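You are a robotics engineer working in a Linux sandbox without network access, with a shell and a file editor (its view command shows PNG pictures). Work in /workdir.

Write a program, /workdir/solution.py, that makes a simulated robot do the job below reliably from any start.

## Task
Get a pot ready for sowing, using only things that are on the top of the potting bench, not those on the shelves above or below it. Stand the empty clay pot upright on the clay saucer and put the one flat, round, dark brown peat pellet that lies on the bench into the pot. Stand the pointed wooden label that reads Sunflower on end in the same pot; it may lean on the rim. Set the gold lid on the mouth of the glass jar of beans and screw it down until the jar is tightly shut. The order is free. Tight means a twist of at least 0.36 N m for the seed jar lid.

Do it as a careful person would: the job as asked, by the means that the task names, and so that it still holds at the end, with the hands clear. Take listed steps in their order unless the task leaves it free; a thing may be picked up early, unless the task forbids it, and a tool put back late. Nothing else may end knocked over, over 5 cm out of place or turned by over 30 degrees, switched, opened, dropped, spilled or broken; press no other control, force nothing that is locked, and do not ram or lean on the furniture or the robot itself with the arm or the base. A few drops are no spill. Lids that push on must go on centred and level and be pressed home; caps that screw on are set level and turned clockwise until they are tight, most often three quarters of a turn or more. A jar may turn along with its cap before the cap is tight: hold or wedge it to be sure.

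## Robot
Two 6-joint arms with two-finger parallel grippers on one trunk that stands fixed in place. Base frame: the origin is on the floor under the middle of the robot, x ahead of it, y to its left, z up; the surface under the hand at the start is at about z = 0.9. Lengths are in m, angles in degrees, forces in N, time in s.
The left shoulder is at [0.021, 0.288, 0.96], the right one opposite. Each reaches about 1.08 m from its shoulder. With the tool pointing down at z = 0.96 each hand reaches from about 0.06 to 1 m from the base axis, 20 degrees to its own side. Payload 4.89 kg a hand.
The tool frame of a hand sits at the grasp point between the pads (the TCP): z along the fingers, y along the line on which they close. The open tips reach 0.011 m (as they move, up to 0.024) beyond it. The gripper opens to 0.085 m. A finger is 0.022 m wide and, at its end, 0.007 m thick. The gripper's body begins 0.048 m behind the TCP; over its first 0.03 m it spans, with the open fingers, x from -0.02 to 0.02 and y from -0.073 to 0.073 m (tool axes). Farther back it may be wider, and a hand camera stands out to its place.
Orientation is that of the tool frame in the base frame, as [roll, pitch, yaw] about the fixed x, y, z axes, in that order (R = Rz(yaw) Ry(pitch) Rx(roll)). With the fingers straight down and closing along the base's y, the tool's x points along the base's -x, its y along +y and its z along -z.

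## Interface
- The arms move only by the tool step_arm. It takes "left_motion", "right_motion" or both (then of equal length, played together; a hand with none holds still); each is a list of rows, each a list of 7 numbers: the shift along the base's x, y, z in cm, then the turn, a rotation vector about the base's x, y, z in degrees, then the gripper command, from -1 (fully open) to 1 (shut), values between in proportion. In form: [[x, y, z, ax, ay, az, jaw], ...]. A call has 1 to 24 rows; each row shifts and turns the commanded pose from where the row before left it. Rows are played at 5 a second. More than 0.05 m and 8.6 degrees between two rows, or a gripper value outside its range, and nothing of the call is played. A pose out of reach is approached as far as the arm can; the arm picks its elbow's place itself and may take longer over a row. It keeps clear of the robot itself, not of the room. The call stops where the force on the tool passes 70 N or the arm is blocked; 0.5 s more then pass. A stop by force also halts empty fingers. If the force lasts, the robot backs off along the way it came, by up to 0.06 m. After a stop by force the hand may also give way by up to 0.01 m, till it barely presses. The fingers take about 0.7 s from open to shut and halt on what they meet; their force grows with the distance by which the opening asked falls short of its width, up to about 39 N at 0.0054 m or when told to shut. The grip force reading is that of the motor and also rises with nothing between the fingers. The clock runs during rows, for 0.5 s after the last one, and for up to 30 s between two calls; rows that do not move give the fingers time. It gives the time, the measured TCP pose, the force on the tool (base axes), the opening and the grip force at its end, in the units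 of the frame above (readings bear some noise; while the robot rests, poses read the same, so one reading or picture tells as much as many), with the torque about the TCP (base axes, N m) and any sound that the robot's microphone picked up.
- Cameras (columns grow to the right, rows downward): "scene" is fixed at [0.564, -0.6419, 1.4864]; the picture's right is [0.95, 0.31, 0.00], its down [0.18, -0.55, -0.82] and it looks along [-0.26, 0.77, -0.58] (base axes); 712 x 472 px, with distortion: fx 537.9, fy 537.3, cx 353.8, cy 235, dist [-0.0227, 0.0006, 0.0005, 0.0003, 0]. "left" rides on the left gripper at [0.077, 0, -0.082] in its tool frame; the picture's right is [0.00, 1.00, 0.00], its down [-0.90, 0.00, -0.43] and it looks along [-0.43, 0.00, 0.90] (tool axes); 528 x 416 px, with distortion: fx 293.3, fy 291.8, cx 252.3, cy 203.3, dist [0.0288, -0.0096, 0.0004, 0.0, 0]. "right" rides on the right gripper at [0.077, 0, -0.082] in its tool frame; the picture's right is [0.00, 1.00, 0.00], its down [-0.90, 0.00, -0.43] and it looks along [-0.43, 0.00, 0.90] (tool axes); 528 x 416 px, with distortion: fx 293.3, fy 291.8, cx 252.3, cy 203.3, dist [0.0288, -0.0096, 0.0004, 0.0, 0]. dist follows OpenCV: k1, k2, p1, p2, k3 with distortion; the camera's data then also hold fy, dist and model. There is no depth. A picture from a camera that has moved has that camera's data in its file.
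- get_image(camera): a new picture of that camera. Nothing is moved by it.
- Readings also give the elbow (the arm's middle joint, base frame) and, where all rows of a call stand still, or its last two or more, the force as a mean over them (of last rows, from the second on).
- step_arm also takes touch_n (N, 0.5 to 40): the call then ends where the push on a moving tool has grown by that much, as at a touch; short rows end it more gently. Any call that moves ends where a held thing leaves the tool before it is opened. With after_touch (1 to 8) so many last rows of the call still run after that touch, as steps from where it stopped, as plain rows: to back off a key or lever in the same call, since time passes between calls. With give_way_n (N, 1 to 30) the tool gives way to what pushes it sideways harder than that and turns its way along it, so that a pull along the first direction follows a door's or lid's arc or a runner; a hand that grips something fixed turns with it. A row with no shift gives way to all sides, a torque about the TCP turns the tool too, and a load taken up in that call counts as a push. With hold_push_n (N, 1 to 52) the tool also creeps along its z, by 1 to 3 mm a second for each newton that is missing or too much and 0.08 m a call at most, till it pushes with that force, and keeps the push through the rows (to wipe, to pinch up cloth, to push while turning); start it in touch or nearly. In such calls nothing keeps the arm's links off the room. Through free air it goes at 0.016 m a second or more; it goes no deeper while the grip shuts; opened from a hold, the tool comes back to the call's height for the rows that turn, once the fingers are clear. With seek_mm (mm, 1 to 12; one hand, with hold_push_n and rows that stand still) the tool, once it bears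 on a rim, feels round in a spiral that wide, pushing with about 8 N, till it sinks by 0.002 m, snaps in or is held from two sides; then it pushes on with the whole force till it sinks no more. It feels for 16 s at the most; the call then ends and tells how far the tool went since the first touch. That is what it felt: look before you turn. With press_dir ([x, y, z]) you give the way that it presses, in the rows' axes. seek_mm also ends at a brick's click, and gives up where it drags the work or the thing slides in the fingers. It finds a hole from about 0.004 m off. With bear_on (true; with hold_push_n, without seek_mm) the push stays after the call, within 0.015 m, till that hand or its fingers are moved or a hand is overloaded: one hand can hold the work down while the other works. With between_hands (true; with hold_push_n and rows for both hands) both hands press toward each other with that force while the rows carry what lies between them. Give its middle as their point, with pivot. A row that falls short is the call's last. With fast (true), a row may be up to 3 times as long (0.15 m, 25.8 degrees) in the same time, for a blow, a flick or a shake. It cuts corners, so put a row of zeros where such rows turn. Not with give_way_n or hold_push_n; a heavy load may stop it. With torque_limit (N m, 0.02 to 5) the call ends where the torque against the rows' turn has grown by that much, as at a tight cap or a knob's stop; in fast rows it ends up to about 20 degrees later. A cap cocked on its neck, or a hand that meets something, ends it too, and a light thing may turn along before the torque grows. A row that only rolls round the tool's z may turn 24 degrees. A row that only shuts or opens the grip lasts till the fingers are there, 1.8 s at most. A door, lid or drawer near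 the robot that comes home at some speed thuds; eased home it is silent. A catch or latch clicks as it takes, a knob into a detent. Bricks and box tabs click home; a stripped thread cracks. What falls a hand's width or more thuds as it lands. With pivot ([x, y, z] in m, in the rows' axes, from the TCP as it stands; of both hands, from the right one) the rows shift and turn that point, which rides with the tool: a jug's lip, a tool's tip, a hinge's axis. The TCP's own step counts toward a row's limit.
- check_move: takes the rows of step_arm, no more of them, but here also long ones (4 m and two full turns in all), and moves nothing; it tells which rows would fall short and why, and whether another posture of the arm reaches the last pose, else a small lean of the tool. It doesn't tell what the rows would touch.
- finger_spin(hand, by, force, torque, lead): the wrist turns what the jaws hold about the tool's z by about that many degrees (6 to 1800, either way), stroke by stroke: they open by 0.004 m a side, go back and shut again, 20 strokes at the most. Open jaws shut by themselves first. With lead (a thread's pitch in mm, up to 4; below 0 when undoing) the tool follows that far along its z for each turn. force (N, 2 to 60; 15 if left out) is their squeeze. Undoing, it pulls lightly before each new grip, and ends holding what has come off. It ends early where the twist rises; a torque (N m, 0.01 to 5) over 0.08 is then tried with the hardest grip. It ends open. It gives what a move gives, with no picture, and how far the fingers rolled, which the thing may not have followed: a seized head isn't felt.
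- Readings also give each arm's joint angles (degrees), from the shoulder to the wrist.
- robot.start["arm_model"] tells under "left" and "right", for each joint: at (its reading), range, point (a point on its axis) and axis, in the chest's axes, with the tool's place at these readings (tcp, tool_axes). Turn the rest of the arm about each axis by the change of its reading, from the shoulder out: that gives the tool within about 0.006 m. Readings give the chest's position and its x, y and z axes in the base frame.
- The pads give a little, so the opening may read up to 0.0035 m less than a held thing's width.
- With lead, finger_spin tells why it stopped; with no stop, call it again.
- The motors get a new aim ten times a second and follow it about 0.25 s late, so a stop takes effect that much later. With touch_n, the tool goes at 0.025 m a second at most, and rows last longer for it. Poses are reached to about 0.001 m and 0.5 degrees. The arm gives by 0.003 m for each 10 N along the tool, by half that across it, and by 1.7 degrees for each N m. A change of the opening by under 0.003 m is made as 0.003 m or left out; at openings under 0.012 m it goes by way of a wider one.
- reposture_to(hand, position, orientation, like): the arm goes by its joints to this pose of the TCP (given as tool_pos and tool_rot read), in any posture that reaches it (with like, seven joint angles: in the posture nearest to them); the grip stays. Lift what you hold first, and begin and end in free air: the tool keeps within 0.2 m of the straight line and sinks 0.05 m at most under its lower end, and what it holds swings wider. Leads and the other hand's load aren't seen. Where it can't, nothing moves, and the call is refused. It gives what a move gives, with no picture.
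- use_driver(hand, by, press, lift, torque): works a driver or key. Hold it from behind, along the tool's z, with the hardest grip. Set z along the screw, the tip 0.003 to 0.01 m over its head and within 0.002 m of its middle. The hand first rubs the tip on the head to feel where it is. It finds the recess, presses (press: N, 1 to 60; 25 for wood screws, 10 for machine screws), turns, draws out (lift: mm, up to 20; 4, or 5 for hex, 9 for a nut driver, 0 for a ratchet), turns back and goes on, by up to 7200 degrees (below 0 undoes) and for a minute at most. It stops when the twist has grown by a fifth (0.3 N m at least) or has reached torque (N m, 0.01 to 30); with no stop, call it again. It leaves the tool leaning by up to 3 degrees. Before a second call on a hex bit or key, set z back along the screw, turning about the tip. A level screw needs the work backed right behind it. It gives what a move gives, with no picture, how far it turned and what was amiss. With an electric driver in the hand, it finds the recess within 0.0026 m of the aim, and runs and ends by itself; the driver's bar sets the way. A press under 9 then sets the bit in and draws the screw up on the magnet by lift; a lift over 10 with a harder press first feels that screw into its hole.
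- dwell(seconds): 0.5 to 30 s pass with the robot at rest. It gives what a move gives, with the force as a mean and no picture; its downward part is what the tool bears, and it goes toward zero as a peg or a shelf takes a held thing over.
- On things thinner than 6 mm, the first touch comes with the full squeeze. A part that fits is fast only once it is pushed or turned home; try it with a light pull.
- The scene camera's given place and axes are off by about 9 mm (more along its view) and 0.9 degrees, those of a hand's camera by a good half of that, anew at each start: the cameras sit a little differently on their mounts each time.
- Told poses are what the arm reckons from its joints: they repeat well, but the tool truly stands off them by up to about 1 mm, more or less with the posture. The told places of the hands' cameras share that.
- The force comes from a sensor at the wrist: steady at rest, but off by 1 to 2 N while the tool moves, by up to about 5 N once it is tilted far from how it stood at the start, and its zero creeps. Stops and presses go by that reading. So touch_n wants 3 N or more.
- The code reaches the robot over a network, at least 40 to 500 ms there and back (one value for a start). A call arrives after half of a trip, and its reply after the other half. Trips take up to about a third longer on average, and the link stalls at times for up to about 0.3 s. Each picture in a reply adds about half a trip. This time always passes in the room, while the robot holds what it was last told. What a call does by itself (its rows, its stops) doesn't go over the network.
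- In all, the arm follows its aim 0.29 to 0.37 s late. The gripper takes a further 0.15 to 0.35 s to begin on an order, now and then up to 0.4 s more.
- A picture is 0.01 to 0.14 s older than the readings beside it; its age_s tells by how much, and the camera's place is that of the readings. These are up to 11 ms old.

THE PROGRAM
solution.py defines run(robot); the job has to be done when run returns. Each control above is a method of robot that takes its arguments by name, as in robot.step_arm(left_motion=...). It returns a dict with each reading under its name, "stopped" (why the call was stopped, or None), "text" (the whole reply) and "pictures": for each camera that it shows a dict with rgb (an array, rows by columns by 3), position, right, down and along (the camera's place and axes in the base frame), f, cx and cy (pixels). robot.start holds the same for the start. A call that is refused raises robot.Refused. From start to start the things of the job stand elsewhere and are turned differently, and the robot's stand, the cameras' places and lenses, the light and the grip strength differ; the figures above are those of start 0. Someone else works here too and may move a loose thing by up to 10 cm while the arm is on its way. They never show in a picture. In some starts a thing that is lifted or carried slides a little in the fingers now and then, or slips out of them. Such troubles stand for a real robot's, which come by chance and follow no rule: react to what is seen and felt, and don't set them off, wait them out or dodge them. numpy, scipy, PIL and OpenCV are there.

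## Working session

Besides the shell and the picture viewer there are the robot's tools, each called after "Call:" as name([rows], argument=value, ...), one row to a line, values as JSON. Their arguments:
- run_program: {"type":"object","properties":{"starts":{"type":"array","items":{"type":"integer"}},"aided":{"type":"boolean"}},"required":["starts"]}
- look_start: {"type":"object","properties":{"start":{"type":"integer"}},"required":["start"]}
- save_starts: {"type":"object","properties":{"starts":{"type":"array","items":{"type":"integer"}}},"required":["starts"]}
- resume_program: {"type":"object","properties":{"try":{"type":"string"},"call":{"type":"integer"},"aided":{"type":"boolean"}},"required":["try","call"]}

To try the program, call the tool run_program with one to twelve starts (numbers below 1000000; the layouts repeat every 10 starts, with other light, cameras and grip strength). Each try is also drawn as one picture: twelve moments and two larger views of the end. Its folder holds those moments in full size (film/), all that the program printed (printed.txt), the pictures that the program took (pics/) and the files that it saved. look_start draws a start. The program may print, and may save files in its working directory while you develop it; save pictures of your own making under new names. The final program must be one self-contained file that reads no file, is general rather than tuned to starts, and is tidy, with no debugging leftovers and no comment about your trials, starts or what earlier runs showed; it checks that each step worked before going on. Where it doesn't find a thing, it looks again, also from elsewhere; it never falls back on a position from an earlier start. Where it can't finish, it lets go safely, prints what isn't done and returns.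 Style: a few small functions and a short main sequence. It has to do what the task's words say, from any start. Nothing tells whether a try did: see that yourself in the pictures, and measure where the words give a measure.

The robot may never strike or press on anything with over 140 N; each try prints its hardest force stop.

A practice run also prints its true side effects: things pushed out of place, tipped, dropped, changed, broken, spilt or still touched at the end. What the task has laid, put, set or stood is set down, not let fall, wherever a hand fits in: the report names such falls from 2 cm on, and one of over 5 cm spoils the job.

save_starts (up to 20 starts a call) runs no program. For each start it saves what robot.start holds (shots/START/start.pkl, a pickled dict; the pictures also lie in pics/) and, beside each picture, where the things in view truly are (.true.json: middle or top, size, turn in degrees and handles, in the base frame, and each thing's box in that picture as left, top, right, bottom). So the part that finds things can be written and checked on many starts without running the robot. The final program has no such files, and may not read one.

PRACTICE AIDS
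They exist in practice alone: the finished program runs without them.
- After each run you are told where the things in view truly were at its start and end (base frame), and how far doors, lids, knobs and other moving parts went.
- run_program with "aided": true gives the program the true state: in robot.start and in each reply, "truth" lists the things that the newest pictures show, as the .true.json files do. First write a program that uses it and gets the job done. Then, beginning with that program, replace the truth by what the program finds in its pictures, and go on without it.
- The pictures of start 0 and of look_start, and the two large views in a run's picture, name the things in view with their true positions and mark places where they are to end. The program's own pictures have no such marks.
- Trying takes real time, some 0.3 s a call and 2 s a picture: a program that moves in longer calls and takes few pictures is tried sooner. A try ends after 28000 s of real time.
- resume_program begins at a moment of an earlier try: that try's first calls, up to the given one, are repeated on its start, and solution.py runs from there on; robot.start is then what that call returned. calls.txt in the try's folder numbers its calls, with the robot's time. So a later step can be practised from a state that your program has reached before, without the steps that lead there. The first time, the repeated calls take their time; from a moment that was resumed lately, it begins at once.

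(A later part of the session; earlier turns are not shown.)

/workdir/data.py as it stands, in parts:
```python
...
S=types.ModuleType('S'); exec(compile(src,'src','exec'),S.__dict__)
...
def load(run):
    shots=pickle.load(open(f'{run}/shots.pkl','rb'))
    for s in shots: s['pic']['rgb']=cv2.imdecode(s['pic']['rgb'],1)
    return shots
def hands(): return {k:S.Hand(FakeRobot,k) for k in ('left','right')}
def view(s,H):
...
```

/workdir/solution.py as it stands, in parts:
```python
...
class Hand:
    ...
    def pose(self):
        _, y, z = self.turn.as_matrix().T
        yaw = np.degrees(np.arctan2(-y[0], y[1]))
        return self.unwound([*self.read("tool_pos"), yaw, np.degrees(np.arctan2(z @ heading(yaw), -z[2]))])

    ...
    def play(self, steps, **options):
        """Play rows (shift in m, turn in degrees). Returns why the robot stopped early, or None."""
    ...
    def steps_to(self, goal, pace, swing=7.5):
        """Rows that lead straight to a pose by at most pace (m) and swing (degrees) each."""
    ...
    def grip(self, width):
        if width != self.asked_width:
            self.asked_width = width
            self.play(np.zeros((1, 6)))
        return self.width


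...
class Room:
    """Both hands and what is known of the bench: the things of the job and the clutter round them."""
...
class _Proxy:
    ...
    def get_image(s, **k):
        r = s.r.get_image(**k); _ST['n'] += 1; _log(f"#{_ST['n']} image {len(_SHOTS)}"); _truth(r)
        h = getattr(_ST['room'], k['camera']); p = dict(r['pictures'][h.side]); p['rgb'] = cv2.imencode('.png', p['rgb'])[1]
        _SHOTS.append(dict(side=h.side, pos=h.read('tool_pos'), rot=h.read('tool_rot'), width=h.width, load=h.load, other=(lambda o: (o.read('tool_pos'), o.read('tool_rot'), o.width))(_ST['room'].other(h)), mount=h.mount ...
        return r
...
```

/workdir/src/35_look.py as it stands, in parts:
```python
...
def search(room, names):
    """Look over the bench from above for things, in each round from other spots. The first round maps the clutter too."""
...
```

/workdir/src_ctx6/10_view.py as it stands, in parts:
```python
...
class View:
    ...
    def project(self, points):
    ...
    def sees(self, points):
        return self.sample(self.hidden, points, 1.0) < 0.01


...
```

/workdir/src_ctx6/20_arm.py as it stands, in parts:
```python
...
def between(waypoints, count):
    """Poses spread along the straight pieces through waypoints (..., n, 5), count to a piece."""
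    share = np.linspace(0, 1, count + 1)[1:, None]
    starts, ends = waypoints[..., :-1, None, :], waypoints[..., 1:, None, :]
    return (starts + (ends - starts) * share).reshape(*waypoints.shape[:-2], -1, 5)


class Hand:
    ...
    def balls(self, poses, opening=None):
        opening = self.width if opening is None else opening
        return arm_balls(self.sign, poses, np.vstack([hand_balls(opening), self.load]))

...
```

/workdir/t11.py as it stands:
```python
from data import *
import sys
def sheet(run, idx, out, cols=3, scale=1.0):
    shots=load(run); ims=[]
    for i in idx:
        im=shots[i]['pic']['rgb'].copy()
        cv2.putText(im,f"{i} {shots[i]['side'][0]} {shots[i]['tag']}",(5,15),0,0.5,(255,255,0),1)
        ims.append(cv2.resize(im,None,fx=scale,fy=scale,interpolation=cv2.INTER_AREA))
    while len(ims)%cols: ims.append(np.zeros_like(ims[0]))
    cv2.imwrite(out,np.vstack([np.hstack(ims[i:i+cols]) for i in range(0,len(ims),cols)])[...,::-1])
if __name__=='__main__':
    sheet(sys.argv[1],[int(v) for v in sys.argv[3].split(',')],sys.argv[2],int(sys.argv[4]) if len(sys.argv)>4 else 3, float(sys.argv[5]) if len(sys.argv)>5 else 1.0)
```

Call:
run_program(starts=[61,68,69,70,71,72,73,74,75,76,77,79], aided=true)

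```text
start 61: the program ran to its end; ended at 387 s after 351 calls; force stops 0; side effects: none; picture: runs/028_start61/film.png
truly, at the start (base frame, m): clay pot middle [0.319, -0.152, 0.937], turned -49.0 degrees; clay saucer middle [0.678, 0.051, 0.907], turned -108.0 degrees; peat pellet middle [0.601, -0.06, 0.904], turned -12.0 degrees; plant label middle [0.556, -0.304, 0.901], turned 149.0 degrees; seed jar middle [0.461, -0.095, 0.944], turned 11.0 degrees; seed jar lid middle [0.4, 0.2, 0.906], turned -180.0 degrees; peat pellet middle [0.722, -0.039, 1.364], turned -92.0 degrees; garden trowel middle [0.428, -0.43, 0.913], turned -172.0 degrees; spider plant middle [0.739, -0.223, 0.975], turned -180.0 degrees; peat pellet middle [0.724, 0.058, 1.364], turned -90.0 degrees; bag sealer press arm middle [0.654, -0.6, 1.065], turned to -32.0 degrees (shut -32.0, open 0.0); peat pellet middle [0.732, 0.009, 1.364], turned -94.0 degrees; heat mat dial middle [0.662, 0.208, 0.94], turned to -60.0 degrees (shut -60.0, open 60.0); bag sealer middle [0.66, -0.54, 0.945], turned 180.0 degrees
truly, at the end (base frame, m): clay pot middle [0.677, 0.049, 0.942], turned -60.0 degrees; clay saucer middle [0.678, 0.051, 0.907], turned -108.0 degrees; peat pellet middle [0.677, 0.049, 0.915], turned -7.0 degrees; plant label middle [0.671, 0.057, 0.959], turned 123.0 degrees; seed jar middle [0.461, -0.094, 0.944], turned 11.0 degrees; seedling tray middle [0.41, 0.42, 0.934], turned -180.0 degrees; garden trowel middle [0.428, -0.43, 0.913], turned -172.0 degrees; seed pouch middle [0.38, -0.63, 0.901], its own corners [[0.417, -0.562, 0.9], [0.332, -0.569, 0.9], [0.343, -0.698, 0.9], [0.428, -0.691, 0.9]], 100% lying open; seed jar lid middle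 [0.461, -0.094, 0.985], turned -31.0 degrees; bag sealer press arm middle [0.654, -0.6, 1.065], turned to -32.0 degrees (shut -32.0, open 0.0); hand brush middle [0.47, -0.72, 0.939], turned -180.0 degrees; heat mat dial middle [0.662, 0.208, 0.94], turned to -60.0 degrees (shut -60.0, open 60.0); bag sealer middle [0.66, -0.54, 0.945], turned 180.0 degrees; heat mat middle [0.68, 0.348, 0.916], turned -90.0 degrees
truly, parts that move: bag sealer press arm turns from -32 (shut) to 0 (open) degrees: -32 at the start, -32 to -32 on the way, -32 at the end; heat mat dial turns from -60 (shut) to 60 (open) degrees: -60 at the start, -60 to -60 on the way, -60 at the end
Done.
calls 351 pics 63 real 860 cpu 32

start 68: the program ran to its end; ended at 409 s after 371 calls; force stops 0; side effects: hand brush tipped; hand brush on the floor; hand brush was pushed out of place; picture: runs/028_start68/film.png
truly, at the start (base frame, m): clay pot middle [0.44, -0.197, 0.937], turned 122.0 degrees; clay saucer middle [0.643, -0.198, 0.907], turned -9.0 degrees; peat pellet middle [0.595, -0.066, 0.904], turned -96.0 degrees; plant label middle [0.535, -0.239, 0.901], turned -82.0 degrees; seed jar middle [0.71, 0.093, 0.944], turned 107.0 degrees; seed jar lid middle [0.5, 0.25, 0.906], turned 180.0 degrees; garden trowel middle [0.527, -0.381, 0.913], turned -172.0 degrees; heat mat dial middle [0.762, 0.258, 0.94], turned to -60.0 degrees (shut -60.0, open 60.0); peat pellet middle [0.832, 0.059, 1.364], turned -94.0 degrees; peat pellet middle [0.822, 0.01, 1.364], turned -92.0 degrees; seedling tray middle [0.51, 0.47, 0.934], turned 180.0 degrees
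truly, at the end (base frame, m): clay pot middle [0.642, -0.194, 0.942], turned 130.0 degrees; clay saucer middle [0.643, -0.198, 0.907], turned -9.0 degrees; plant label middle [0.635, -0.18, 0.962], turned 111.0 degrees; seed jar middle [0.71, 0.092, 0.944], turned 107.0 degrees; garden trowel middle [0.527, -0.381, 0.913], turned -172.0 degrees; seedling tray middle [0.51, 0.47, 0.934], turned 180.0 degrees; seed pouch middle [0.48, -0.58, 0.901], its own corners [[0.516, -0.512, 0.9], [0.432, -0.519, 0.9], [0.443, -0.649, 0.9], [0.528, -0.641, 0.9]], 100% lying open
truly, parts that move: heat mat dial turns from -60 (shut) to 60 (open) degrees: -60 at the start, -60 to -60 on the way, -60 at the end; bag sealer press arm turns from -32 (shut) to 0 (open) degrees: -32 at the start, -32 to -32 on the way, -32 at the end
Done.
calls 371 pics 56 real 898 cpu 36

start 69: the program ran to its end; ended at 782 s after 525 calls; force stops 0; side effects: none; picture: runs/028_start69/film.png
truly, at the start (base frame, m): clay pot middle [0.419, -0.111, 0.937], turned 23.0 degrees; clay saucer middle [0.577, -0.174, 0.907], turned -16.0 degrees; peat pellet middle [0.544, -0.026, 0.904], turned 71.0 degrees; plant label middle [0.582, -0.328, 0.901], turned -17.0 degrees; seed jar middle [0.756, 0.086, 0.944], turned 175.0 degrees; seed jar lid middle [0.45, 0.2, 0.906], turned 180.0 degrees; heat mat dial middle [0.712, 0.208, 0.94], turned to -60.0 degrees (shut -60.0, open 60.0); plant label middle [0.768, -0.271, 1.361], turned -91.0 degrees; peat pellet middle [0.772, -0.04, 1.364], turned -92.0 degrees; heat mat middle [0.73, 0.347, 0.916], turned -90.0 degrees; seedling tray middle [0.46, 0.42, 0.934], turned 180.0 degrees; plant label middle [0.804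, -0.271, 1.361], turned -87.0 degrees; garden trowel middle [0.477, -0.431, 0.913], turned -172.0 degrees; heat mat plug middle [0.94, 0.15, 1.1], turned -90.0 degrees; heat mat cord middle [0.906, 0.163, 0.954]
truly, at the end (base frame, m): clay pot middle [0.577, -0.174, 0.942], turned 50.0 degrees; clay saucer middle [0.577, -0.174, 0.907], turned -16.0 degrees; plant label middle [0.58, -0.161, 0.961], turned 80.0 degrees; seed jar middle [0.758, 0.084, 0.944], turned 173.0 degrees; seedling tray middle [0.46, 0.42, 0.934], turned 180.0 degrees; garden trowel middle [0.477, -0.431, 0.913], turned -172.0 degrees; seed pouch middle [0.43, -0.63, 0.901], its own corners [[0.466, -0.562, 0.9], [0.382, -0.569, 0.9], [0.393, -0.699, 0.9], [0.478, -0.691, 0.9]], 100% lying open; hand brush middle [0.519, -0.72, 0.939], turned 180.0 degrees
truly, parts that move: heat mat dial turns from -60 (shut) to 60 (open) degrees: -60 at the start, -60 to -60 on the way, -60 at the end; bag sealer press arm turns from -32 (shut) to 0 (open) degrees: -32 at the start, -32 to -32 on the way, -32 at the end
Setback: stopped in row 15 (left hand): the held thing left the tool; the commanded pose is now the measured one
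Setback: the label is not in the hand
Done.
calls 525 pics 77 real 1492 cpu 58

start 70: the program ran to its end; ended at 492 s after 346 calls; force stops 0; side effects: none; picture: runs/028_start70/film.png
truly, at the start (base frame, m): clay pot middle [0.355, -0.059, 0.937], turned -105.0 degrees; clay saucer middle [0.583, -0.063, 0.907], turned 156.0 degrees; peat pellet middle [0.458, 0.039, 0.904], turned -153.0 degrees; plant label middle [0.401, -0.202, 0.901], turned -90.0 degrees; seed jar middle [0.547, 0.082, 0.944], turned -62.0 degrees; seed jar lid middle [0.45, 0.25, 0.906], turned -180.0 degrees; heat mat dial middle [0.712, 0.258, 0.94], turned to -60.0 degrees (shut -60.0, open 60.0); garden trowel middle [0.478, -0.38, 0.913], turned -172.0 degrees; seedling tray middle [0.46, 0.47, 0.934], turned -180.0 degrees; heat mat middle [0.73, 0.398, 0.916], turned -90.0 degrees; spider plant middle [0.789, -0.173, 0.975], turned -180.0 degrees
truly, at the end (base frame, m): clay pot middle [0.583, -0.062, 0.942], turned -110.0 degrees; clay saucer middle [0.583, -0.063, 0.907], turned 156.0 degrees; plant label middle [0.595, -0.061, 0.96], turned 9.0 degrees; seed jar middle [0.547, 0.081, 0.944], turned -62.0 degrees; garden trowel middle [0.478, -0.38, 0.913], turned -172.0 degrees; seedling tray middle [0.46, 0.47, 0.934], turned -180.0 degrees; seed chest thyme drawer middle [0.314, -0.721, 1.158], slid to 0.0 (shut 0.0, open 0.125); seed pouch middle [0.43, -0.58, 0.901], its own corners [[0.467, -0.512, 0.9], [0.382, -0.519, 0.9], [0.393, -0.648, 0.9], [0.478, -0.641, 0.9]], 100% lying open; hand brush middle [0.52, -0.67, 0.939], turned -180.0 degrees; bag sealer press arm middle [0.704, -0.55, 1.065], turned to -32.0 degrees (shut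 -32.0, open 0.0); seed jar lid middle [0.547, 0.081, 0.985], turned 128.0 degrees
truly, parts that move: heat mat dial turns from -60 (shut) to 60 (open) degrees: -60 at the start, -60 to -60 on the way, -60 at the end; seed chest thyme drawer slides from 0 (shut) to 125 (open) mm: 0 at the start, 0 to 0 on the way, 0 at the end; bag sealer press arm turns from -32 (shut) to 0 (open) degrees: -32 at the start, -32 to -32 on the way, -32 at the end
Done.
calls 346 pics 55 real 1045 cpu 33

start 71: the program ran to its end; ended at 477 s after 419 calls; force stops 0; side effects: none; picture: runs/028_start71/film.png
truly, at the start (base frame, m): clay pot middle [0.319, -0.152, 0.937], turned -49.0 degrees; clay saucer middle [0.678, 0.051, 0.907], turned -108.0 degrees; peat pellet middle [0.601, -0.06, 0.904], turned -12.0 degrees; plant label middle [0.556, -0.304, 0.901], turned 149.0 degrees; seed jar middle [0.461, -0.095, 0.944], turned 11.0 degrees; plant label middle [0.718, -0.271, 1.361], turned -91.0 degrees; seed jar lid middle [0.4, 0.2, 0.906], turned -180.0 degrees; plant label middle [0.754, -0.271, 1.361], turned -87.0 degrees; plant label middle [0.747, -0.389, 1.361], turned -93.0 degrees; peat pellet middle [0.724, 0.058, 1.364], turned -90.0 degrees; plant label middle [0.786, -0.271, 1.361], turned -89.0 degrees; heat mat dial middle [0.662, 0.208, 0.94], turned to -60.0 degrees (shut -60.0, open 60.0); garden trowel middle [0.428, -0.43, 0.913], turned -172.0 degrees; plant label middle [0.783, -0.389, 1.361], turned -91.0 degrees; peat pellet middle [0.732, 0.009, 1.364], turned -94.0 degrees; spider plant middle [0.739, -0.223, 0.975], turned -180.0 degrees
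truly, at the end (base frame, m): clay pot middle [0.678, 0.053, 0.942], turned -61.0 degrees; clay saucer middle [0.678, 0.051, 0.907], turned -107.0 degrees; plant label middle [0.667, 0.06, 0.959], turned 128.0 degrees; seed jar middle [0.461, -0.094, 0.944], turned 11.0 degrees; seedling tray middle [0.41, 0.42, 0.934], turned -180.0 degrees; garden trowel middle [0.428, -0.43, 0.913], turned -172.0 degrees; seed pouch middle [0.38, -0.63, 0.901], its own corners [[0.417, -0.562, 0.9], [0.332, -0.569, 0.9], [0.343, -0.698, 0.9], [0.428, -0.691, 0.9]], 100% lying open; seed jar lid middle [0.461, -0.094, 0.985], turned -57.0 degrees; bag sealer press arm middle [0.654, -0.6, 1.065], turned to -32.0 degrees (shut -32.0, open 0.0); hand brush middle [0.47, -0.72, 0.939], turned -180.0 degrees; heat mat dial middle [0.662, 0.208, 0.94], turned to -60.0 degrees (shut -60.0, open 60.0); bag sealer middle [0.66, -0.54, 0.945], turned 180.0 degrees; heat mat middle [0.68, 0.348, 0.916], turned -90.0 degrees; plant label middle [0.718, -0.271, 1.361], turned -91.0 degrees
truly, parts that move: heat mat dial turns from -60 (shut) to 60 (open) degrees: -60 at the start, -60 to -60 on the way, -60 at the end; bag sealer press arm turns from -32 (shut) to 0 (open) degrees: -32 at the start, -32 to -32 on the way, -32 at the end
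Done.
calls 419 pics 63 real 1047 cpu 41

start 72: the simulator could not run this start; take another

start 73: the program ran to its end; ended at 479 s after 427 calls; force stops 0; side effects: none; picture: runs/028_start73/film.png
truly, at the start (base frame, m): clay pot middle [0.414, -0.109, 0.937], turned 147.0 degrees; clay saucer middle [0.633, -0.019, 0.907], turned -17.0 degrees; peat pellet middle [0.482, -0.212, 0.904], turned -131.0 degrees; plant label middle [0.574, -0.244, 0.901], turned -110.0 degrees; seed jar middle [0.485, 0.026, 0.944], turned -142.0 degrees; seed jar lid middle [0.5, 0.25, 0.906], turned 180.0 degrees; garden trowel middle [0.527, -0.381, 0.913], turned -172.0 degrees; plant label middle [0.818, -0.221, 1.361], turned -91.0 degrees
truly, at the end (base frame, m): clay pot middle [0.632, -0.019, 0.942], turned 140.0 degrees; clay saucer middle [0.633, -0.019, 0.907], turned -17.0 degrees; plant label middle [0.643, -0.016, 0.957], turned 19.0 degrees; seed jar middle [0.485, 0.025, 0.944], turned -141.0 degrees; garden trowel middle [0.527, -0.381, 0.913], turned -172.0 degrees; seedling tray middle [0.51, 0.47, 0.934], turned 180.0 degrees; seed pouch middle [0.48, -0.58, 0.901], its own corners [[0.516, -0.512, 0.9], [0.432, -0.519, 0.9], [0.443, -0.649, 0.9], [0.528, -0.641, 0.9]], 100% lying open; hand brush middle [0.569, -0.67, 0.939], turned 180.0 degrees; seed jar lid middle [0.485, 0.025, 0.985], turned -161.0 degrees
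truly, parts that move: heat mat dial turns from -60 (shut) to 60 (open) degrees: -60 at the start, -60 to -60 on the way, -60 at the end; bag sealer press arm turns from -32 (shut) to 0 (open) degrees: -32 at the start, -32 to -32 on the way, -32 at the end
Setback: the label is not in the hand
Done.
calls 427 pics 65 real 1009 cpu 42

start 74: the program ran to its end; ended at 421 s after 346 calls; force stops 0; side effects: none; picture: runs/028_start74/film.png
truly, at the start (base frame, m): clay pot middle [0.351, -0.097, 0.937], turned -2.0 degrees; clay saucer middle [0.596, -0.189, 0.907], turned 29.0 degrees; peat pellet middle [0.381, -0.175, 0.904], turned -76.0 degrees; plant label middle [0.376, -0.326, 0.901], turned 177.0 degrees; seed jar middle [0.519, -0.017, 0.944], turned 128.0 degrees; garden trowel middle [0.478, -0.43, 0.913], turned -172.0 degrees; seed jar lid middle [0.45, 0.2, 0.906], turned -180.0 degrees; bag sealer press arm middle [0.704, -0.6, 1.065], turned to -32.0 degrees (shut -32.0, open 0.0); spider plant middle [0.789, -0.223, 0.975], turned -180.0 degrees
truly, at the end (base frame, m): clay pot middle [0.597, -0.189, 0.942], turned -10.0 degrees; clay saucer middle [0.596, -0.189, 0.907], turned 29.0 degrees; plant label middle [0.608, -0.196, 0.959], turned -17.0 degrees; seed jar middle [0.519, -0.016, 0.944], turned 129.0 degrees; seedling tray middle [0.46, 0.42, 0.934], turned -180.0 degrees; garden trowel middle [0.478, -0.43, 0.913], turned -172.0 degrees; seed pouch middle [0.43, -0.63, 0.901], its own corners [[0.467, -0.562, 0.9], [0.382, -0.569, 0.9], [0.393, -0.698, 0.9], [0.478, -0.691, 0.9]], 100% lying open; seed chest thyme drawer middle [0.314, -0.771, 1.158], slid to 0.0 (shut 0.0, open 0.125);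 seed chest cosmos drawer middle [0.314, -0.771, 1.23], slid to -0.0 (shut 0.0, open 0.125); seed chest radish drawer middle [0.418, -0.771, 1.158], slid to 0.0 (shut 0.0, open 0.125); seed chest chili drawer middle [0.418, -0.771, 1.23], slid to 0.0 (shut 0.0, open 0.125); hand brush middle [0.52, -0.72, 0.939], turned -180.0 degrees; seed chest cornflower drawer middle [0.522, -0.771, 1.158], slid to 0.0 (shut 0.0, open 0.125); seed chest sunflower drawer middle [0.522, -0.771, 1.23], slid to -0.0 (shut 0.0, open 0.125); bag sealer press arm middle [0.704, -0.6, 1.065], turned to -32.0 degrees (shut -32.0, open 0.0)
truly, parts that move: bag sealer press arm turns from -32 (shut) to 0 (open) degrees: -32 at the start, -32 to -32 on the way, -32 at the end; seed chest thyme drawer slides from 0 (shut) to 125 (open) mm: 0 at the start, 0 to 0 on the way, 0 at the end; seed chest cosmos drawer slides from 0 (shut) to 125 (open) mm: -0 at the start, -0 to -0 on the way, -0 at the end; seed chest radish drawer slides from 0 (shut) to 125 (open) mm: 0 at the start, 0 to 0 on the way, 0 at the end; seed chest chili drawer slides from 0 (shut) to 125 (open) mm: 0 at the start, 0 to 0 on the way, 0 at the end; seed chest cornflower drawer slides from 0 (shut) to 125 (open) mm: 0 at the start, 0 to 0 on the way, 0 at the end; seed chest sunflower drawer slides from 0 (shut) to 125 (open) mm: -0 at the start, -0 to -0 on the way, -0 at the end; heat mat dial turns from -60 (shut) to 60 (open) degrees: -60 at the start, -60 to -60 on the way, -60 at the end
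Done.
calls 346 pics 58 real 906 cpu 32

start 75: the program ran to its end; ended at 435 s after 348 calls; force stops 0; side effects: none; picture: runs/028_start75/film.png
truly, at the start (base frame, m): clay pot middle [0.394, -0.115, 0.937], turned -115.0 degrees; clay saucer middle [0.592, -0.043, 0.907], turned 3.0 degrees; peat pellet middle [0.467, 0.079, 0.904], turned -149.0 degrees; plant label middle [0.388, -0.222, 0.901], turned 136.0 degrees; seed jar middle [0.559, 0.086, 0.944], turned 109.0 degrees; plant label middle [0.768, -0.221, 1.361], turned -91.0 degrees; plant label middle [0.797, -0.34, 1.361], turned -93.0 degrees; garden trowel middle [0.477, -0.381, 0.913], turned -172.0 degrees; plant label middle [0.804, -0.221, 1.361], turned -87.0 degrees; plant label middle [0.836, -0.221, 1.361], turned -89.0 degrees; plant label middle [0.833, -0.34, 1.361], turned -91.0 degrees; bag sealer press arm middle [0.704, -0.55, 1.065], turned to -32.0 degrees (shut -32.0, open 0.0); seed jar lid middle [0.45, 0.25, 0.906], turned 180.0 degrees; plant label middle [0.87, -0.221, 1.361], turned -92.0 degrees; plant label middle [0.868, -0.34, 1.361], turned -94.0 degrees; peat pellet middle [0.772, 0.01, 1.364], turned -92.0 degrees
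truly, at the end (base frame, m): clay pot middle [0.592, -0.042, 0.942], turned -110.0 degrees; clay saucer middle [0.592, -0.043, 0.907], turned 3.0 degrees; plant label middle [0.603, -0.04, 0.957], turned 10.0 degrees; seed jar middle [0.559, 0.086, 0.944], turned 109.0 degrees; garden trowel middle [0.477, -0.381, 0.913], turned -172.0 degrees; seedling tray middle [0.46, 0.47, 0.934], turned 180.0 degrees; seed pouch middle [0.43, -0.58, 0.901], its own corners [[0.466, -0.512, 0.9], [0.382, -0.519, 0.9], [0.393, -0.649, 0.9], [0.478, -0.641, 0.9]], 100% lying open; seed chest radish drawer middle [0.418, -0.722, 1.158], slid to 0.0 (shut 0.0, open 0.125); hand brush middle [0.519, -0.67, 0.939], turned 180.0 degrees; bag sealer press arm middle [0.704, -0.55, 1.065], turned to -32.0 degrees (shut -32.0, open 0.0); seed jar lid middle [0.559, 0.086, 0.985], turned -83.0 degrees
truly, parts that move: bag sealer press arm turns from -32 (shut) to 0 (open) degrees: -32 at the start, -32 to -32 on the way, -32 at the end; seed chest radish drawer slides from 0 (shut) to 125 (open) mm: 0 at the start, 0 to 0 on the way, 0 at the end; heat mat dial turns from -60 (shut) to 60 (open) degrees: -60 at the start, -60 to -60 on the way, -60 at the end
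Done.
calls 348 pics 56 real 944 cpu 32

start 76: the program ran to its end; ended at 459 s after 360 calls; force stops 0; side effects: none; picture: runs/028_start76/film.png
truly, at the start (base frame, m): clay pot middle [0.395, -0.245, 0.937], turned -134.0 degrees; clay saucer middle [0.41, 0.038, 0.907], turned 81.0 degrees; peat pellet middle [0.583, -0.199, 0.904], turned 142.0 degrees; plant label middle [0.641, -0.284, 0.901], turned 88.0 degrees; seed jar middle [0.582, 0.135, 0.944], turned 107.0 degrees; garden trowel middle [0.477, -0.381, 0.913], turned -172.0 degrees; bag sealer press arm middle [0.704, -0.55, 1.065], turned to -32.0 degrees (shut -32.0, open 0.0); seed jar lid middle [0.45, 0.25, 0.906], turned 180.0 degrees; spider plant middle [0.789, -0.173, 0.975], turned 180.0 degrees; peat pellet middle [0.772, 0.01, 1.364], turned -92.0 degrees; peat pellet middle [0.774, 0.108, 1.364], turned -90.0 degrees; peat pellet middle [0.782, 0.059, 1.364], turned -94.0 degrees
truly, at the end (base frame, m): clay pot middle [0.411, 0.04, 0.942], turned -120.0 degrees; clay saucer middle [0.41, 0.038, 0.907], turned 81.0 degrees; peat pellet middle [0.411, 0.04, 0.915], turned 147.0 degrees; plant label middle [0.422, 0.048, 0.961], turned 46.0 degrees; seed jar middle [0.583, 0.135, 0.944], turned 107.0 degrees; garden trowel middle [0.477, -0.381, 0.913], turned -172.0 degrees; seedling tray middle [0.46, 0.47, 0.934], turned 180.0 degrees; seed chest thyme drawer middle [0.314, -0.722, 1.158], slid to 0.0 (shut 0.0, open 0.125); seed pouch middle [0.43, -0.58, 0.901], its own corners [[0.466, -0.512, 0.9], [0.382, -0.519, 0.9], [0.393, -0.649, 0.9], [0.478, -0.641, 0.9]], 100% lying open; seed chest radish drawer middle [0.418, -0.722, 1.158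], slid to 0.0 (shut 0.0, open 0.125); hand brush middle [0.519, -0.67, 0.939], turned 180.0 degrees; seed chest cornflower drawer middle [0.522, -0.722, 1.158], slid to 0.0 (shut 0.0, open 0.125); seed chest sunflower drawer middle [0.522, -0.722, 1.23], slid to -0.0 (shut 0.0, open 0.125); seed packet middle [0.522, -0.752, 1.151], turned 180.0 degrees; seed jar lid middle [0.583, 0.135, 0.985], turned -161.0 degrees; bag sealer press arm middle [0.704, -0.55, 1.065], turned to -32.0 degrees (shut -32.0, open 0.0)
truly, parts that move: bag sealer press arm turns from -32 (shut) to 0 (open) degrees: -32 at the start, -32 to -32 on the way, -32 at the end; seed chest thyme drawer slides from 0 (shut) to 125 (open) mm: 0 at the start, 0 to 0 on the way, 0 at the end; seed chest radish drawer slides from 0 (shut) to 125 (open) mm: 0 at the start, 0 to 0 on the way, 0 at the end; seed chest cornflower drawer slides from 0 (shut) to 125 (open) mm: 0 at the start, 0 to 0 on the way, 0 at the end; seed chest sunflower drawer slides from 0 (shut) to 125 (open) mm: -0 at the start, -0 to -0 on the way, -0 at the end; heat mat dial turns from -60 (shut) to 60 (open) degrees: -60 at the start, -60 to -60 on the way, -60 at the end; seed chest parsley drawer slides from 0 (shut) to 125 (open) mm: 0 at the start, 0 to 0 on the way, 0 at the end
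Done.
calls 360 pics 56 real 989 cpu 34

start 77: the program ran to its end; ended at 530 s after 363 calls; force stops 0; side effects: none; picture: runs/028_start77/film.png
truly, at the start (base frame, m): clay pot middle [0.485, 0.014, 0.937], turned 160.0 degrees; clay saucer middle [0.62, -0.03, 0.907], turned 180.0 degrees; peat pellet middle [0.385, -0.2, 0.904], turned -119.0 degrees; plant label middle [0.494, -0.152, 0.901], turned 71.0 degrees; seed jar middle [0.652, 0.165, 0.944], turned -50.0 degrees; seed jar lid middle [0.45, 0.3, 0.906], turned 180.0 degrees; peat pellet middle [0.774, 0.158, 1.364], turned -90.0 degrees; peat pellet middle [0.782, 0.109, 1.364], turned -94.0 degrees; peat pellet middle [0.772, 0.06, 1.364], turned -92.0 degrees; garden trowel middle [0.477, -0.331, 0.913], turned -172.0 degrees
truly, at the end (base frame, m): clay pot middle [0.62, -0.03, 0.942], turned 160.0 degrees; clay saucer middle [0.62, -0.03, 0.907], turned 180.0 degrees; plant label middle [0.634, -0.028, 0.962], turned 11.0 degrees; seed jar middle [0.653, 0.165, 0.944], turned -51.0 degrees; seed chest thyme drawer middle [0.314, -0.672, 1.158], slid to 0.0 (shut 0.0, open 0.125); garden trowel middle [0.477, -0.331, 0.913], turned -172.0 degrees; seed chest cosmos drawer middle [0.314, -0.672, 1.23], slid to -0.0 (shut 0.0, open 0.125); seed chest radish drawer middle [0.418, -0.672, 1.158], slid to 0.0 (shut 0.0, open 0.125); seed chest chili drawer middle [0.418, -0.672, 1.23], slid to 0.0 (shut 0.0, open 0.125); seedling tray middle [0.46, 0.52, 0.934], turned 180.0 degrees; seed pouch middle [0.43, -0.53, 0.901], its own corners [[0.466, -0.462, 0.9], [0.382, -0.469, 0.9], [0.393, -0.599, 0.9], [0.478, -0.591, 0.9]], 100% lying open; seed packet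 middle [0.314, -0.702, 1.151], turned 179.0 degrees; seed chest cornflower drawer middle [0.522, -0.672, 1.158], slid to 0.0 (shut 0.0, open 0.125); hand brush middle [0.519, -0.62, 0.939], turned 180.0 degrees; seed chest sunflower drawer middle [0.522, -0.672, 1.23], slid to -0.0 (shut 0.0, open 0.125); seed packet middle [0.522, -0.702, 1.151], turned 180.0 degrees
truly, parts that move: seed chest thyme drawer slides from 0 (shut) to 125 (open) mm: 0 at the start, 0 to 0 on the way, 0 at the end; seed chest cosmos drawer slides from 0 (shut) to 125 (open) mm: -0 at the start, -0 to -0 on the way, -0 at the end; seed chest radish drawer slides from 0 (shut) to 125 (open) mm: 0 at the start, 0 to 0 on the way, 0 at the end; seed chest chili drawer slides from 0 (shut) to 125 (open) mm: 0 at the start, 0 to 0 on the way, 0 at the end; seed chest cornflower drawer slides from 0 (shut) to 125 (open) mm: 0 at the start, 0 to 0 on the way, 0 at the end; seed chest sunflower drawer slides from 0 (shut) to 125 (open) mm: -0 at the start, -0 to -0 on the way, -0 at the end; heat mat dial turns from -60 (shut) to 60 (open) degrees: -60 at the start, -60 to -60 on the way, -60 at the end; bag sealer press arm turns from -32 (shut) to 0 (open) degrees: -32 at the start, -32 to -32 on the way, -32 at the end
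Done.
calls 363 pics 53 real 1124 cpu 36

start 79: the program ran to its end; ended at 404 s after 368 calls; force stops 0; side effects: none; picture: runs/028_start79/film.png
truly, at the start (base frame, m): clay pot middle [0.419, -0.111, 0.937], turned 23.0 degrees; clay saucer middle [0.577, -0.174, 0.907], turned -16.0 degrees; peat pellet middle [0.544, -0.026, 0.904], turned 71.0 degrees; plant label middle [0.582, -0.328, 0.901], turned -17.0 degrees; seed jar middle [0.756, 0.086, 0.944], turned 175.0 degrees; plant label middle [0.768, -0.271, 1.361], turned -91.0 degrees; seed jar lid middle [0.45, 0.2, 0.906], turned 180.0 degrees; plant label middle [0.804, -0.271, 1.361], turned -87.0 degrees; plant label middle [0.797, -0.39, 1.361], turned -93.0 degrees; plant label middle [0.836, -0.271, 1.361], turned -89.0 degrees; peat pellet middle [0.774, 0.058, 1.364], turned -90.0 degrees; heat mat dial middle [0.712, 0.208, 0.94], turned to -60.0 degrees (shut -60.0, open 60.0); plant label middle [0.833, -0.39, 1.361], turned -91.0 degrees; garden trowel middle [0.477, -0.431, 0.913], turned -172.0 degrees; peat pellet middle [0.772, -0.04, 1.364], turned -92.0 degrees; peat pellet middle [0.782, 0.009, 1.364], turned -94.0 degrees
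truly, at the end (base frame, m): clay pot middle [0.578, -0.174, 0.942], turned 40.0 degrees; clay saucer middle [0.577, -0.174, 0.907], turned -16.0 degrees; peat pellet middle [0.578, -0.173, 0.915], turned 59.0 degrees; plant label middle [0.592, -0.175, 0.961], turned -4.0 degrees; seed jar middle [0.756, 0.086, 0.944], turned 174.0 degrees; seedling tray middle [0.46, 0.42, 0.934], turned 180.0 degrees; garden trowel middle [0.477, -0.431, 0.913], turned -172.0 degrees; seed pouch middle [0.43, -0.63, 0.901], its own corners [[0.466, -0.562, 0.9], [0.382, -0.569, 0.9], [0.393, -0.699, 0.9], [0.478, -0.691, 0.9]], 100% lying open; hand brush middle [0.519, -0.72, 0.939], turned 180.0 degrees
truly, parts that move: heat mat dial turns from -60 (shut) to 60 (open) degrees: -60 at the start, -60 to -60 on the way, -60 at the end; bag sealer press arm turns from -32 (shut) to 0 (open) degrees: -32 at the start, -32 to -32 on the way, -32 at the end
Done.
calls 368 pics 56 real 946 cpu 35
```

```bash
cd /workdir && ls runs/028_start68 runs/028_start68/film && head -c 600 runs/028_start68/calls.txt; cat > t36.py <<'E'
from data import *
import re,sys
# least distance of the arm model from the brush, along the logged poses
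def poses(run):
    out=[]; last={}
    for l in open(run+'/log.txt'):
        m=re.search(r'#(\d+) t(\d+) ([lr]) n\d+.*?\[\s*([-\d.\s]+)\] \[\s*([-\d.\s]+)\] w ([\d.]+)',l)
        if m:
            p=np.array(m[4].split()+m[5].split(),float); out.append((int(m[1]),int(m[2]),m[3],last.get(m[3],p),p,float(m[6]))); last[m[3]]=p
    return out
if __name__=='__main__':
    H=hands()
    for n,t,s,a,b,w in poses(sys.argv[1]):
        h=H['left' if s=='l' else 'right']
        c,r,_=h.balls(S.between(np.array([a,b]),12),w)
        m=(c[...,2]-r<1.03)&(c[...,0]+r>0.25)
        y=np.where(m,np.abs(c[...,1])+r,0); k=np.unravel_index(y.argmax(),y.shape)
        if y.max()>float(sys.argv[2]): print(n,t,s,b.round(3),'ball',k[1],c[k].round(3),r[k[1]])
E
python3 t36.py runs/028_start68 0.52
```

```text
runs/028_start68:
calls.txt
film
film.png
log.txt
pics
printed.txt
shots.pkl
solution.py

runs/028_start68/film:
00_0s.png
01_22s.png
02_44s.png
03_67s.png
04_90s.png
05_113s.png
06_142s.png
07_176s.png
08_222s.png
09_275s.png
10_345s.png
11_409s.png
1 0.1 s check_move
2 2.0 s step_arm
3 2.0 s check_move
4 3.7 s step_arm
5 3.8 s get_image
6 5.2 s check_move
7 6.7 s step_arm
8 6.8 s get_image
9 8.1 s check_move
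10 10.9 s step_arm
11 10.9 s get_image
12 12.3 s check_move
13 14.7 s step_arm
14 14.8 s get_image
15 16.2 s check_move
16 18.6 s step_arm
17 18.7 s check_move
18 20.0 s step_arm
19 20.1 s get_image
20 21.7 s check_move
21 23.1 s step_arm
22 23.2 s get_image
23 24.7 s check_move
24 27.4 s step_arm
25 27.5 s get_image
26 28.9 s check_move
27 31.3 s step_arm
28 31.4 s get_image
29 32.9 s check_move
30 35.4 s step_arm
31 35.8 s check_mo
```

View /workdir/runs/028_start68/film.png

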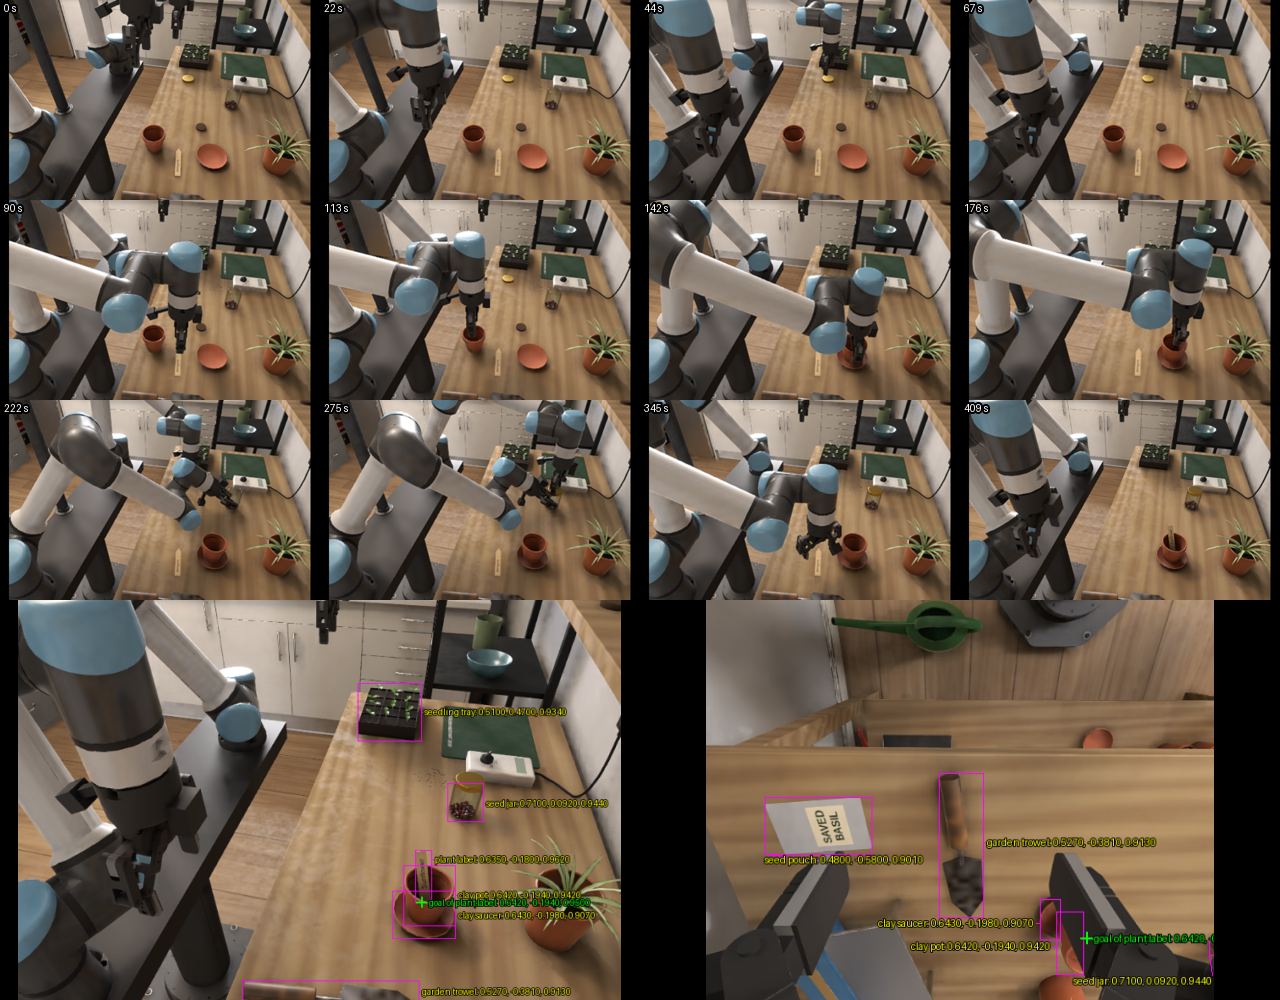

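```bash
cd /workdir && cat > t37.py <<'E'
from data import *
import sys
r=sys.argv[1]
shots=load(r); H=hands(); P=np.array([float(v) for v in sys.argv[2].split(',')])
idx=[]
for i,s in enumerate(shots):
    v=view(s,H)
    if v.sees(P[None,None]).all(): idx.append(i); print(i,s['side'],s['tag'],s['pos'].round(2),v.project(P).round())
E
python3 t37.py runs/028_start68 0.569,-0.67,0.93; ls runs/028_start68/pics | head -5;  ls runs/028_start68/pics | wc -l; grep -l "hand brush" runs/028_start68/pics/*.json 2>/dev/null | head; grep -E "heard|thud" runs/028_start68/log.txt | cut -c1-200 | head
```

```text
000_left.json
000_left.png
000_right.json
000_right.png
000_scene.json
118
  #362 t398 r n1  [ 0.657  -0.2365  1.0174] [110.2  70. ] w 0.0852 F [2.0, -0.4, 0.1] Tz 0.2  heard: thud, thud
```

```bash
cd /workdir && grep -E "#3(5[2-9]|6[0-6]) t" runs/028_start68/log.txt | cut -c1-170; python3 - <<'E'
from data import *
H=hands(); h=H['right']
for p in ([0.633,-0.171,1.0134,110.2,70],[0.657,-0.2365,1.0174,110.2,70]):
    c,r,s=h.balls(np.array(p)); print(p,s)
    for k in range(len(r)-19,len(r)): print(k,c[k].round(3),r[k])
E
cat runs/028_start68/pics/000_right.json | head -c 300; ls shots | head -30; python3 - <<'E'
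import json,glob
for f in sorted(glob.glob('/workdir/shots/*/*.true.json')+glob.glob('/workdir/shots/*/pics/*.true.json')):
    d=json.load(open(f)); d=d if isinstance(d,list) else d.get('things',d)
    for t in d:
        if isinstance(t,dict) and 'brush' in t.get('name',''): print(f,t); raise SystemExit
E
```

```text
  #353 t384 r n6  [ 0.4528 -0.1996  0.9496] [144.7  17.2] w 0.0175 F [-0.3, 0.2, -0.7] Tz 0.02 
  #355 t387 r n8  [ 0.5714 -0.1792  1.0551] [116.   27.9] w 0.0175 F [0.3, 0.1, 0.0] Tz 0.01 
  #357 t389 r n6  [ 0.6343 -0.1708  1.089 ] [109.9  70.2] w 0.0175 F [1.7, -0.6, -0.1] Tz 0.16 
  #358 t393 r n17 {'touch_n': 3.0} [ 0.6332 -0.1692  1.0132] [110.   69.9] w 0.0175 F [2.0, -0.8, 0.0] Tz 0.19 stopped in row 17 (right hand): the force on the tool chang
    #359 t395 r n1  [ 0.6329 -0.1699  1.0132] [110.1  69.8] w 0.0404 F [1.9, -0.7, -0.3] Tz 0.18 
  #361 t396 r n5  [ 0.657  -0.2364  1.0172] [110.   69.8] w 0.0408 F [2.2, -0.3, -0.1] Tz 0.23 
  #362 t398 r n1  [ 0.657  -0.2365  1.0174] [110.2  70. ] w 0.0852 F [2.0, -0.4, 0.1] Tz 0.2  heard: thud, thud
        #364 t400 r n5  [ 0.6381 -0.1153  1.1483] [90.9 60.5] w 0.0852 F [2.5, -1.3, 0.8] Tz 0.28 
        #366 t402 r n6  [ 0.5133 -0.1481  1.0784] [122.4  39.3] w 0.0852 F [0.6, 0.5, -0.5] Tz 0.05 
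[0.633, -0.171, 1.0134, 110.2, 70] 0.027069188161215743
22 [ 0.682 -0.38   1.136] 0.045
23 [ 0.652 -0.375  1.176] 0.045
24 [ 0.646 -0.417  1.176] 0.048
25 [ 0.639 -0.459  1.176] 0.048
26 [ 0.633 -0.501  1.176] 0.048
27 [ 0.582 -0.494  1.197] 0.046
28 [ 0.53  -0.487  1.219] 0.046
29 [ 0.479 -0.48   1.24 ] 0.046
30 [ 0.428 -0.473  1.262] 0.046
31 [ 0.376 -0.467  1.283] 0.046
32 [ 0.325 -0.46   1.304] 0.046
33 [ 0.274 -0.453  1.326] 0.046
34 [ 0.284 -0.385  1.326] 0.064
35 [ 0.295 -0.316  1.326] 0.064
36 [ 0.252 -0.31   1.253] 0.062
37 [ 0.209 -0.303  1.18 ] 0.062
38 [ 0.166 -0.297  1.106] 0.062
39 [ 0.124 -0.29   1.033] 0.062
40 [ 0.081 -0.284  0.96 ] 0.062
[0.657, -0.2365, 1.0174, 110.2, 70] 0.027790288968132085
22 [ 0.709 -0.443  1.142] 0.045
23 [ 0.683 -0.437  1.184] 0.045
24 [ 0.673 -0.478  1.184] 0.048
25 [ 0.662 -0.519  1.184] 0.048
26 [ 0.652 -0.56   1.184] 0.048
27 [ 0.6   -0.548  1.202] 0.046
28 [ 0.549 -0.536  1.221] 0.046
29 [ 0.497 -0.525  1.239] 0.046
30 [ 0.446 -0.513  1.257] 0.046
31 [ 0.394 -0.501  1.276] 0.046
32 [ 0.342 -0.489  1.294] 0.046
33 [ 0.291 -0.477  1.312] 0.046
34 [ 0.308 -0.41   1.312] 0.064
35 [ 0.324 -0.343  1.312] 0.064
36 [ 0.278 -0.332  1.242] 0.062
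37 [ 0.232 -0.321  1.171] 0.062
38 [ 0.186 -0.309  1.101] 0.062
39 [ 0.139 -0.298  1.03 ] 0.062
40 [ 0.093 -0.286  0.96 ] 0.062
{"position": [0.3442, -0.2176, 1.3616], "right": [0.0006, 1.0, -0.0012], "down": [0.9036, 0.0, 0.4285], "along": [0.4285, -0.0014, -0.9036], "f": 293.3, "cx": 252.3, "cy": 203.3, "fy": 291.8, "dist": [0.0288, -0.0096, 0.0004, 0.0, 0], "model": "radial", "age_s": 0.021}0
1
10
11
12
13
14
15
16
17
18
19
2
3
4
5
6
7
8
9
/workdir/shots/2/pics/000_left.true.json {'name': 'hand brush', 'centre': [0.52, -0.62, 0.939], 'size': [0.284, 0.036, 0.078], 'yaw': 180.0, 'tilt': 0, 'foot_top_z': [0.9, 0.978], 'handles': [[0.604, -0.62, 0.963]]}
```

```bash
cd /workdir && cat > exp/p_brush.py <<'E'


def run(robot):
    room = Room(robot)
    h = room.right
    h.asked_width = 0.009
    def show(tag):
        r = h.reply
        print(tag, round(r['t'], 1), h.pose.round(3), 'elbow', r['right_elbow'], 'j', r['right_joint angles'] if 'right_joint angles' in r else [k for k in r if 'joint' in k], [l[:60] for l in r.get('text', '').split('\n') if 'heard' in l])
    show('start')
    for goal in ([0.5714, -0.1792, 1.0551, 116, 27.9], [0.6343, -0.1708, 1.089, 109.9, 70.2], [0.6332, -0.1692, 1.0132, 110, 69.9]):
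        h.play(h.steps_to(goal, 0.02)); show('move')
        h.reply = robot.dwell(seconds=2); show('wait')
    h.grip(0.04)
    for k in range(1, 4):
        h.play(h.steps_to(np.array([0.6332, -0.1692, 1.0132, 110, 69.9]) + k / 3 * np.array([0.024, -0.067, 0.004, 0, 0]), 0.015)); show('back')
        h.reply = robot.dwell(seconds=2); show('wait')
    robot.get_image(camera='scene')
E
cat src/*.py exp/p_brush.py > solution.py; sed -n 350,364p runs/028_start68/calls.txt
```

```text
350 380.3 s check_move
351 381.8 s step_arm
352 382.5 s check_move
353 384.4 s step_arm
354 384.5 s check_move
355 386.9 s step_arm
356 387.0 s check_move
357 388.9 s step_arm
358 393.2 s step_arm
359 394.7 s step_arm
360 394.8 s check_move
361 396.5 s step_arm
362 398.0 s step_arm
363 398.5 s check_move
364 400.1 s step_arm
```

Call:
resume_program(try="028_start68", call=353, aided=true)

```text
start 68: the program ran to its end; ended at 410 s after 14 calls; force stops 0; side effects: sealer was pushed out of place; sealer arm is still touched; picture: runs/029_start68/film.png
truly, at the start (base frame, m): clay pot middle [0.44, -0.197, 0.937], turned 122.0 degrees; clay saucer middle [0.643, -0.198, 0.907], turned -9.0 degrees; peat pellet middle [0.595, -0.066, 0.904], turned -96.0 degrees; plant label middle [0.535, -0.239, 0.901], turned -82.0 degrees; seed jar middle [0.71, 0.093, 0.944], turned 107.0 degrees; seed jar lid middle [0.5, 0.25, 0.906], turned 180.0 degrees; garden trowel middle [0.527, -0.381, 0.913], turned -172.0 degrees; heat mat dial middle [0.762, 0.258, 0.94], turned to -60.0 degrees (shut -60.0, open 60.0); peat pellet middle [0.832, 0.059, 1.364], turned -94.0 degrees; peat pellet middle [0.822, 0.01, 1.364], turned -92.0 degrees; seedling tray middle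 [0.51, 0.47, 0.934], turned 180.0 degrees
truly, at the end (base frame, m): clay pot middle [0.642, -0.194, 0.942], turned 130.0 degrees; clay saucer middle [0.643, -0.198, 0.907], turned -9.0 degrees; peat pellet middle [0.641, -0.194, 0.915], turned -111.0 degrees; plant label middle [0.635, -0.18, 0.962], turned 111.0 degrees; seed jar middle [0.71, 0.092, 0.944], turned 107.0 degrees; spider plant middle [0.839, -0.173, 0.975], turned 180.0 degrees; garden trowel middle [0.527, -0.381, 0.913], turned -172.0 degrees; seedling tray middle [0.51, 0.47, 0.934], turned 180.0 degrees; seed jar lid middle [0.71, 0.092, 0.985], turned -11.0 degrees
truly, parts that move: heat mat dial turns from -60 (shut) to 60 (open) degrees: -60 at the start, -60 to -60 on the way, -60 at the end; bag sealer press arm turns from -32 (shut) to 0 (open) degrees: -32 at the start, -32 to -27.6 on the way, -32 at the end
start 384.4 [  0.453  -0.2     0.95  144.73   17.2  ] elbow [0.0811, -0.4109, 1.3839] j [5.7, 2.9, 0.0, 114.5, 104.2, 78.9, -140.3] []
move 386.7 [  0.571  -0.18    1.054 115.993  27.8  ] elbow [0.1421, -0.4121, 1.377] j [0.6, 11.2, 0.0, 91.5, 89.8, 65.2, -118.2] []
wait 389.3 [  0.571  -0.18    1.055 116.047  27.8  ] elbow [0.1421, -0.4121, 1.377] j [0.5, 11.2, 0.0, 91.5, 89.9, 65.1, -118.3] []
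move 391.1 [  0.635  -0.17    1.088 110.13   70.101] elbow [0.256, -0.443, 1.3361] j [-8.7, 27.7, 0.0, 74.9, 49.5, 34.5, -148.4] []
wait 393.7 [  0.634  -0.17    1.088 110.218  70.   ] elbow [0.256, -0.443, 1.3361] j [-8.7, 27.7, 0.0, 75.0, 49.6, 34.6, -148.3] []
move 395.2 [  0.632  -0.169   1.016 110.356  69.603] elbow [0.274, -0.4447, 1.3268] j [-8.5, 30.4, 0.0, 81.8, 59.9, 34.7, -147.9] []
wait 397.8 [  0.632  -0.169   1.015 110.356  69.603] elbow [0.274, -0.4447, 1.3268] j [-8.5, 30.4, 0.0, 81.9, 59.9, 34.8, -147.9] []
back 400.4 [  0.64   -0.19    1.016 109.8    69.5  ] elbow [0.2778, -0.453, 1.324] j [-10.4, 31.2, 0.0, 80.3, 58.0, 36.0, -149.0] []
wait 402.9 [  0.64   -0.191   1.016 109.9    69.5  ] elbow [0.2778, -0.453, 1.324] j [-10.4, 31.2, 0.0, 80.2, 57.9, 36.0, -149.0] []
back 404.0 [  0.649  -0.213   1.015 109.862  69.601] elbow [0.2851, -0.4611, 1.319] j [-12.2, 32.5, 0.0, 78.0, 55.4, 37.4, -150.8] []
wait 406.6 [  0.649  -0.214   1.015 109.862  69.601] elbow [0.2848, -0.4619, 1.318] j [-12.2, 32.5, 0.0, 77.9, 55.4, 37.5, -150.8] []
back 407.7 [  0.657  -0.237   1.017 109.869  69.601] elbow [0.2909, -0.4701, 1.3128] j [-14.0, 33.8, 0.0, 75.5, 52.9, 38.9, -152.4] []
wait 410.3 [  0.657  -0.237   1.017 109.869  69.601] elbow [0.2909, -0.4701, 1.3128] j [-14.0, 33.8, 0.0, 75.5, 52.9, 38.9, -152.4] []
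```

```bash
cd /workdir && python3 - <<'E'
import json,glob
seen={}
for f in sorted(glob.glob('/workdir/shots/*/pics/*.true.json')):
    s=int(f.split('/')[3])
    if s%10 not in (0,): continue
    for t in json.load(open(f)):
        if isinstance(t,dict) and t['name'] not in seen and t['centre'][2]>0.89 and t['centre'][2]<1.33: seen[t['name']]=t
for f in sorted(glob.glob('/workdir/shots/*/pics/*.true.json')):
    s=int(f.split('/')[3])
    for t in json.load(open(f)):
        if isinstance(t,dict) and t['name'] not in seen and t['centre'][2]>0.89 and t['centre'][2]<1.33: seen[t['name']]=dict(t,start=s)
for n,t in seen.items():
    if 'drawer' in n and 'thyme' not in n: continue
    print(n,{k:v for k,v in t.items() if k in ('centre','size','foot_top_z','handles','start')})
E
python3 t11.py runs/028_start68 view/a.png 4,5,3,0 2 1.0
```

```text
(no output)
```

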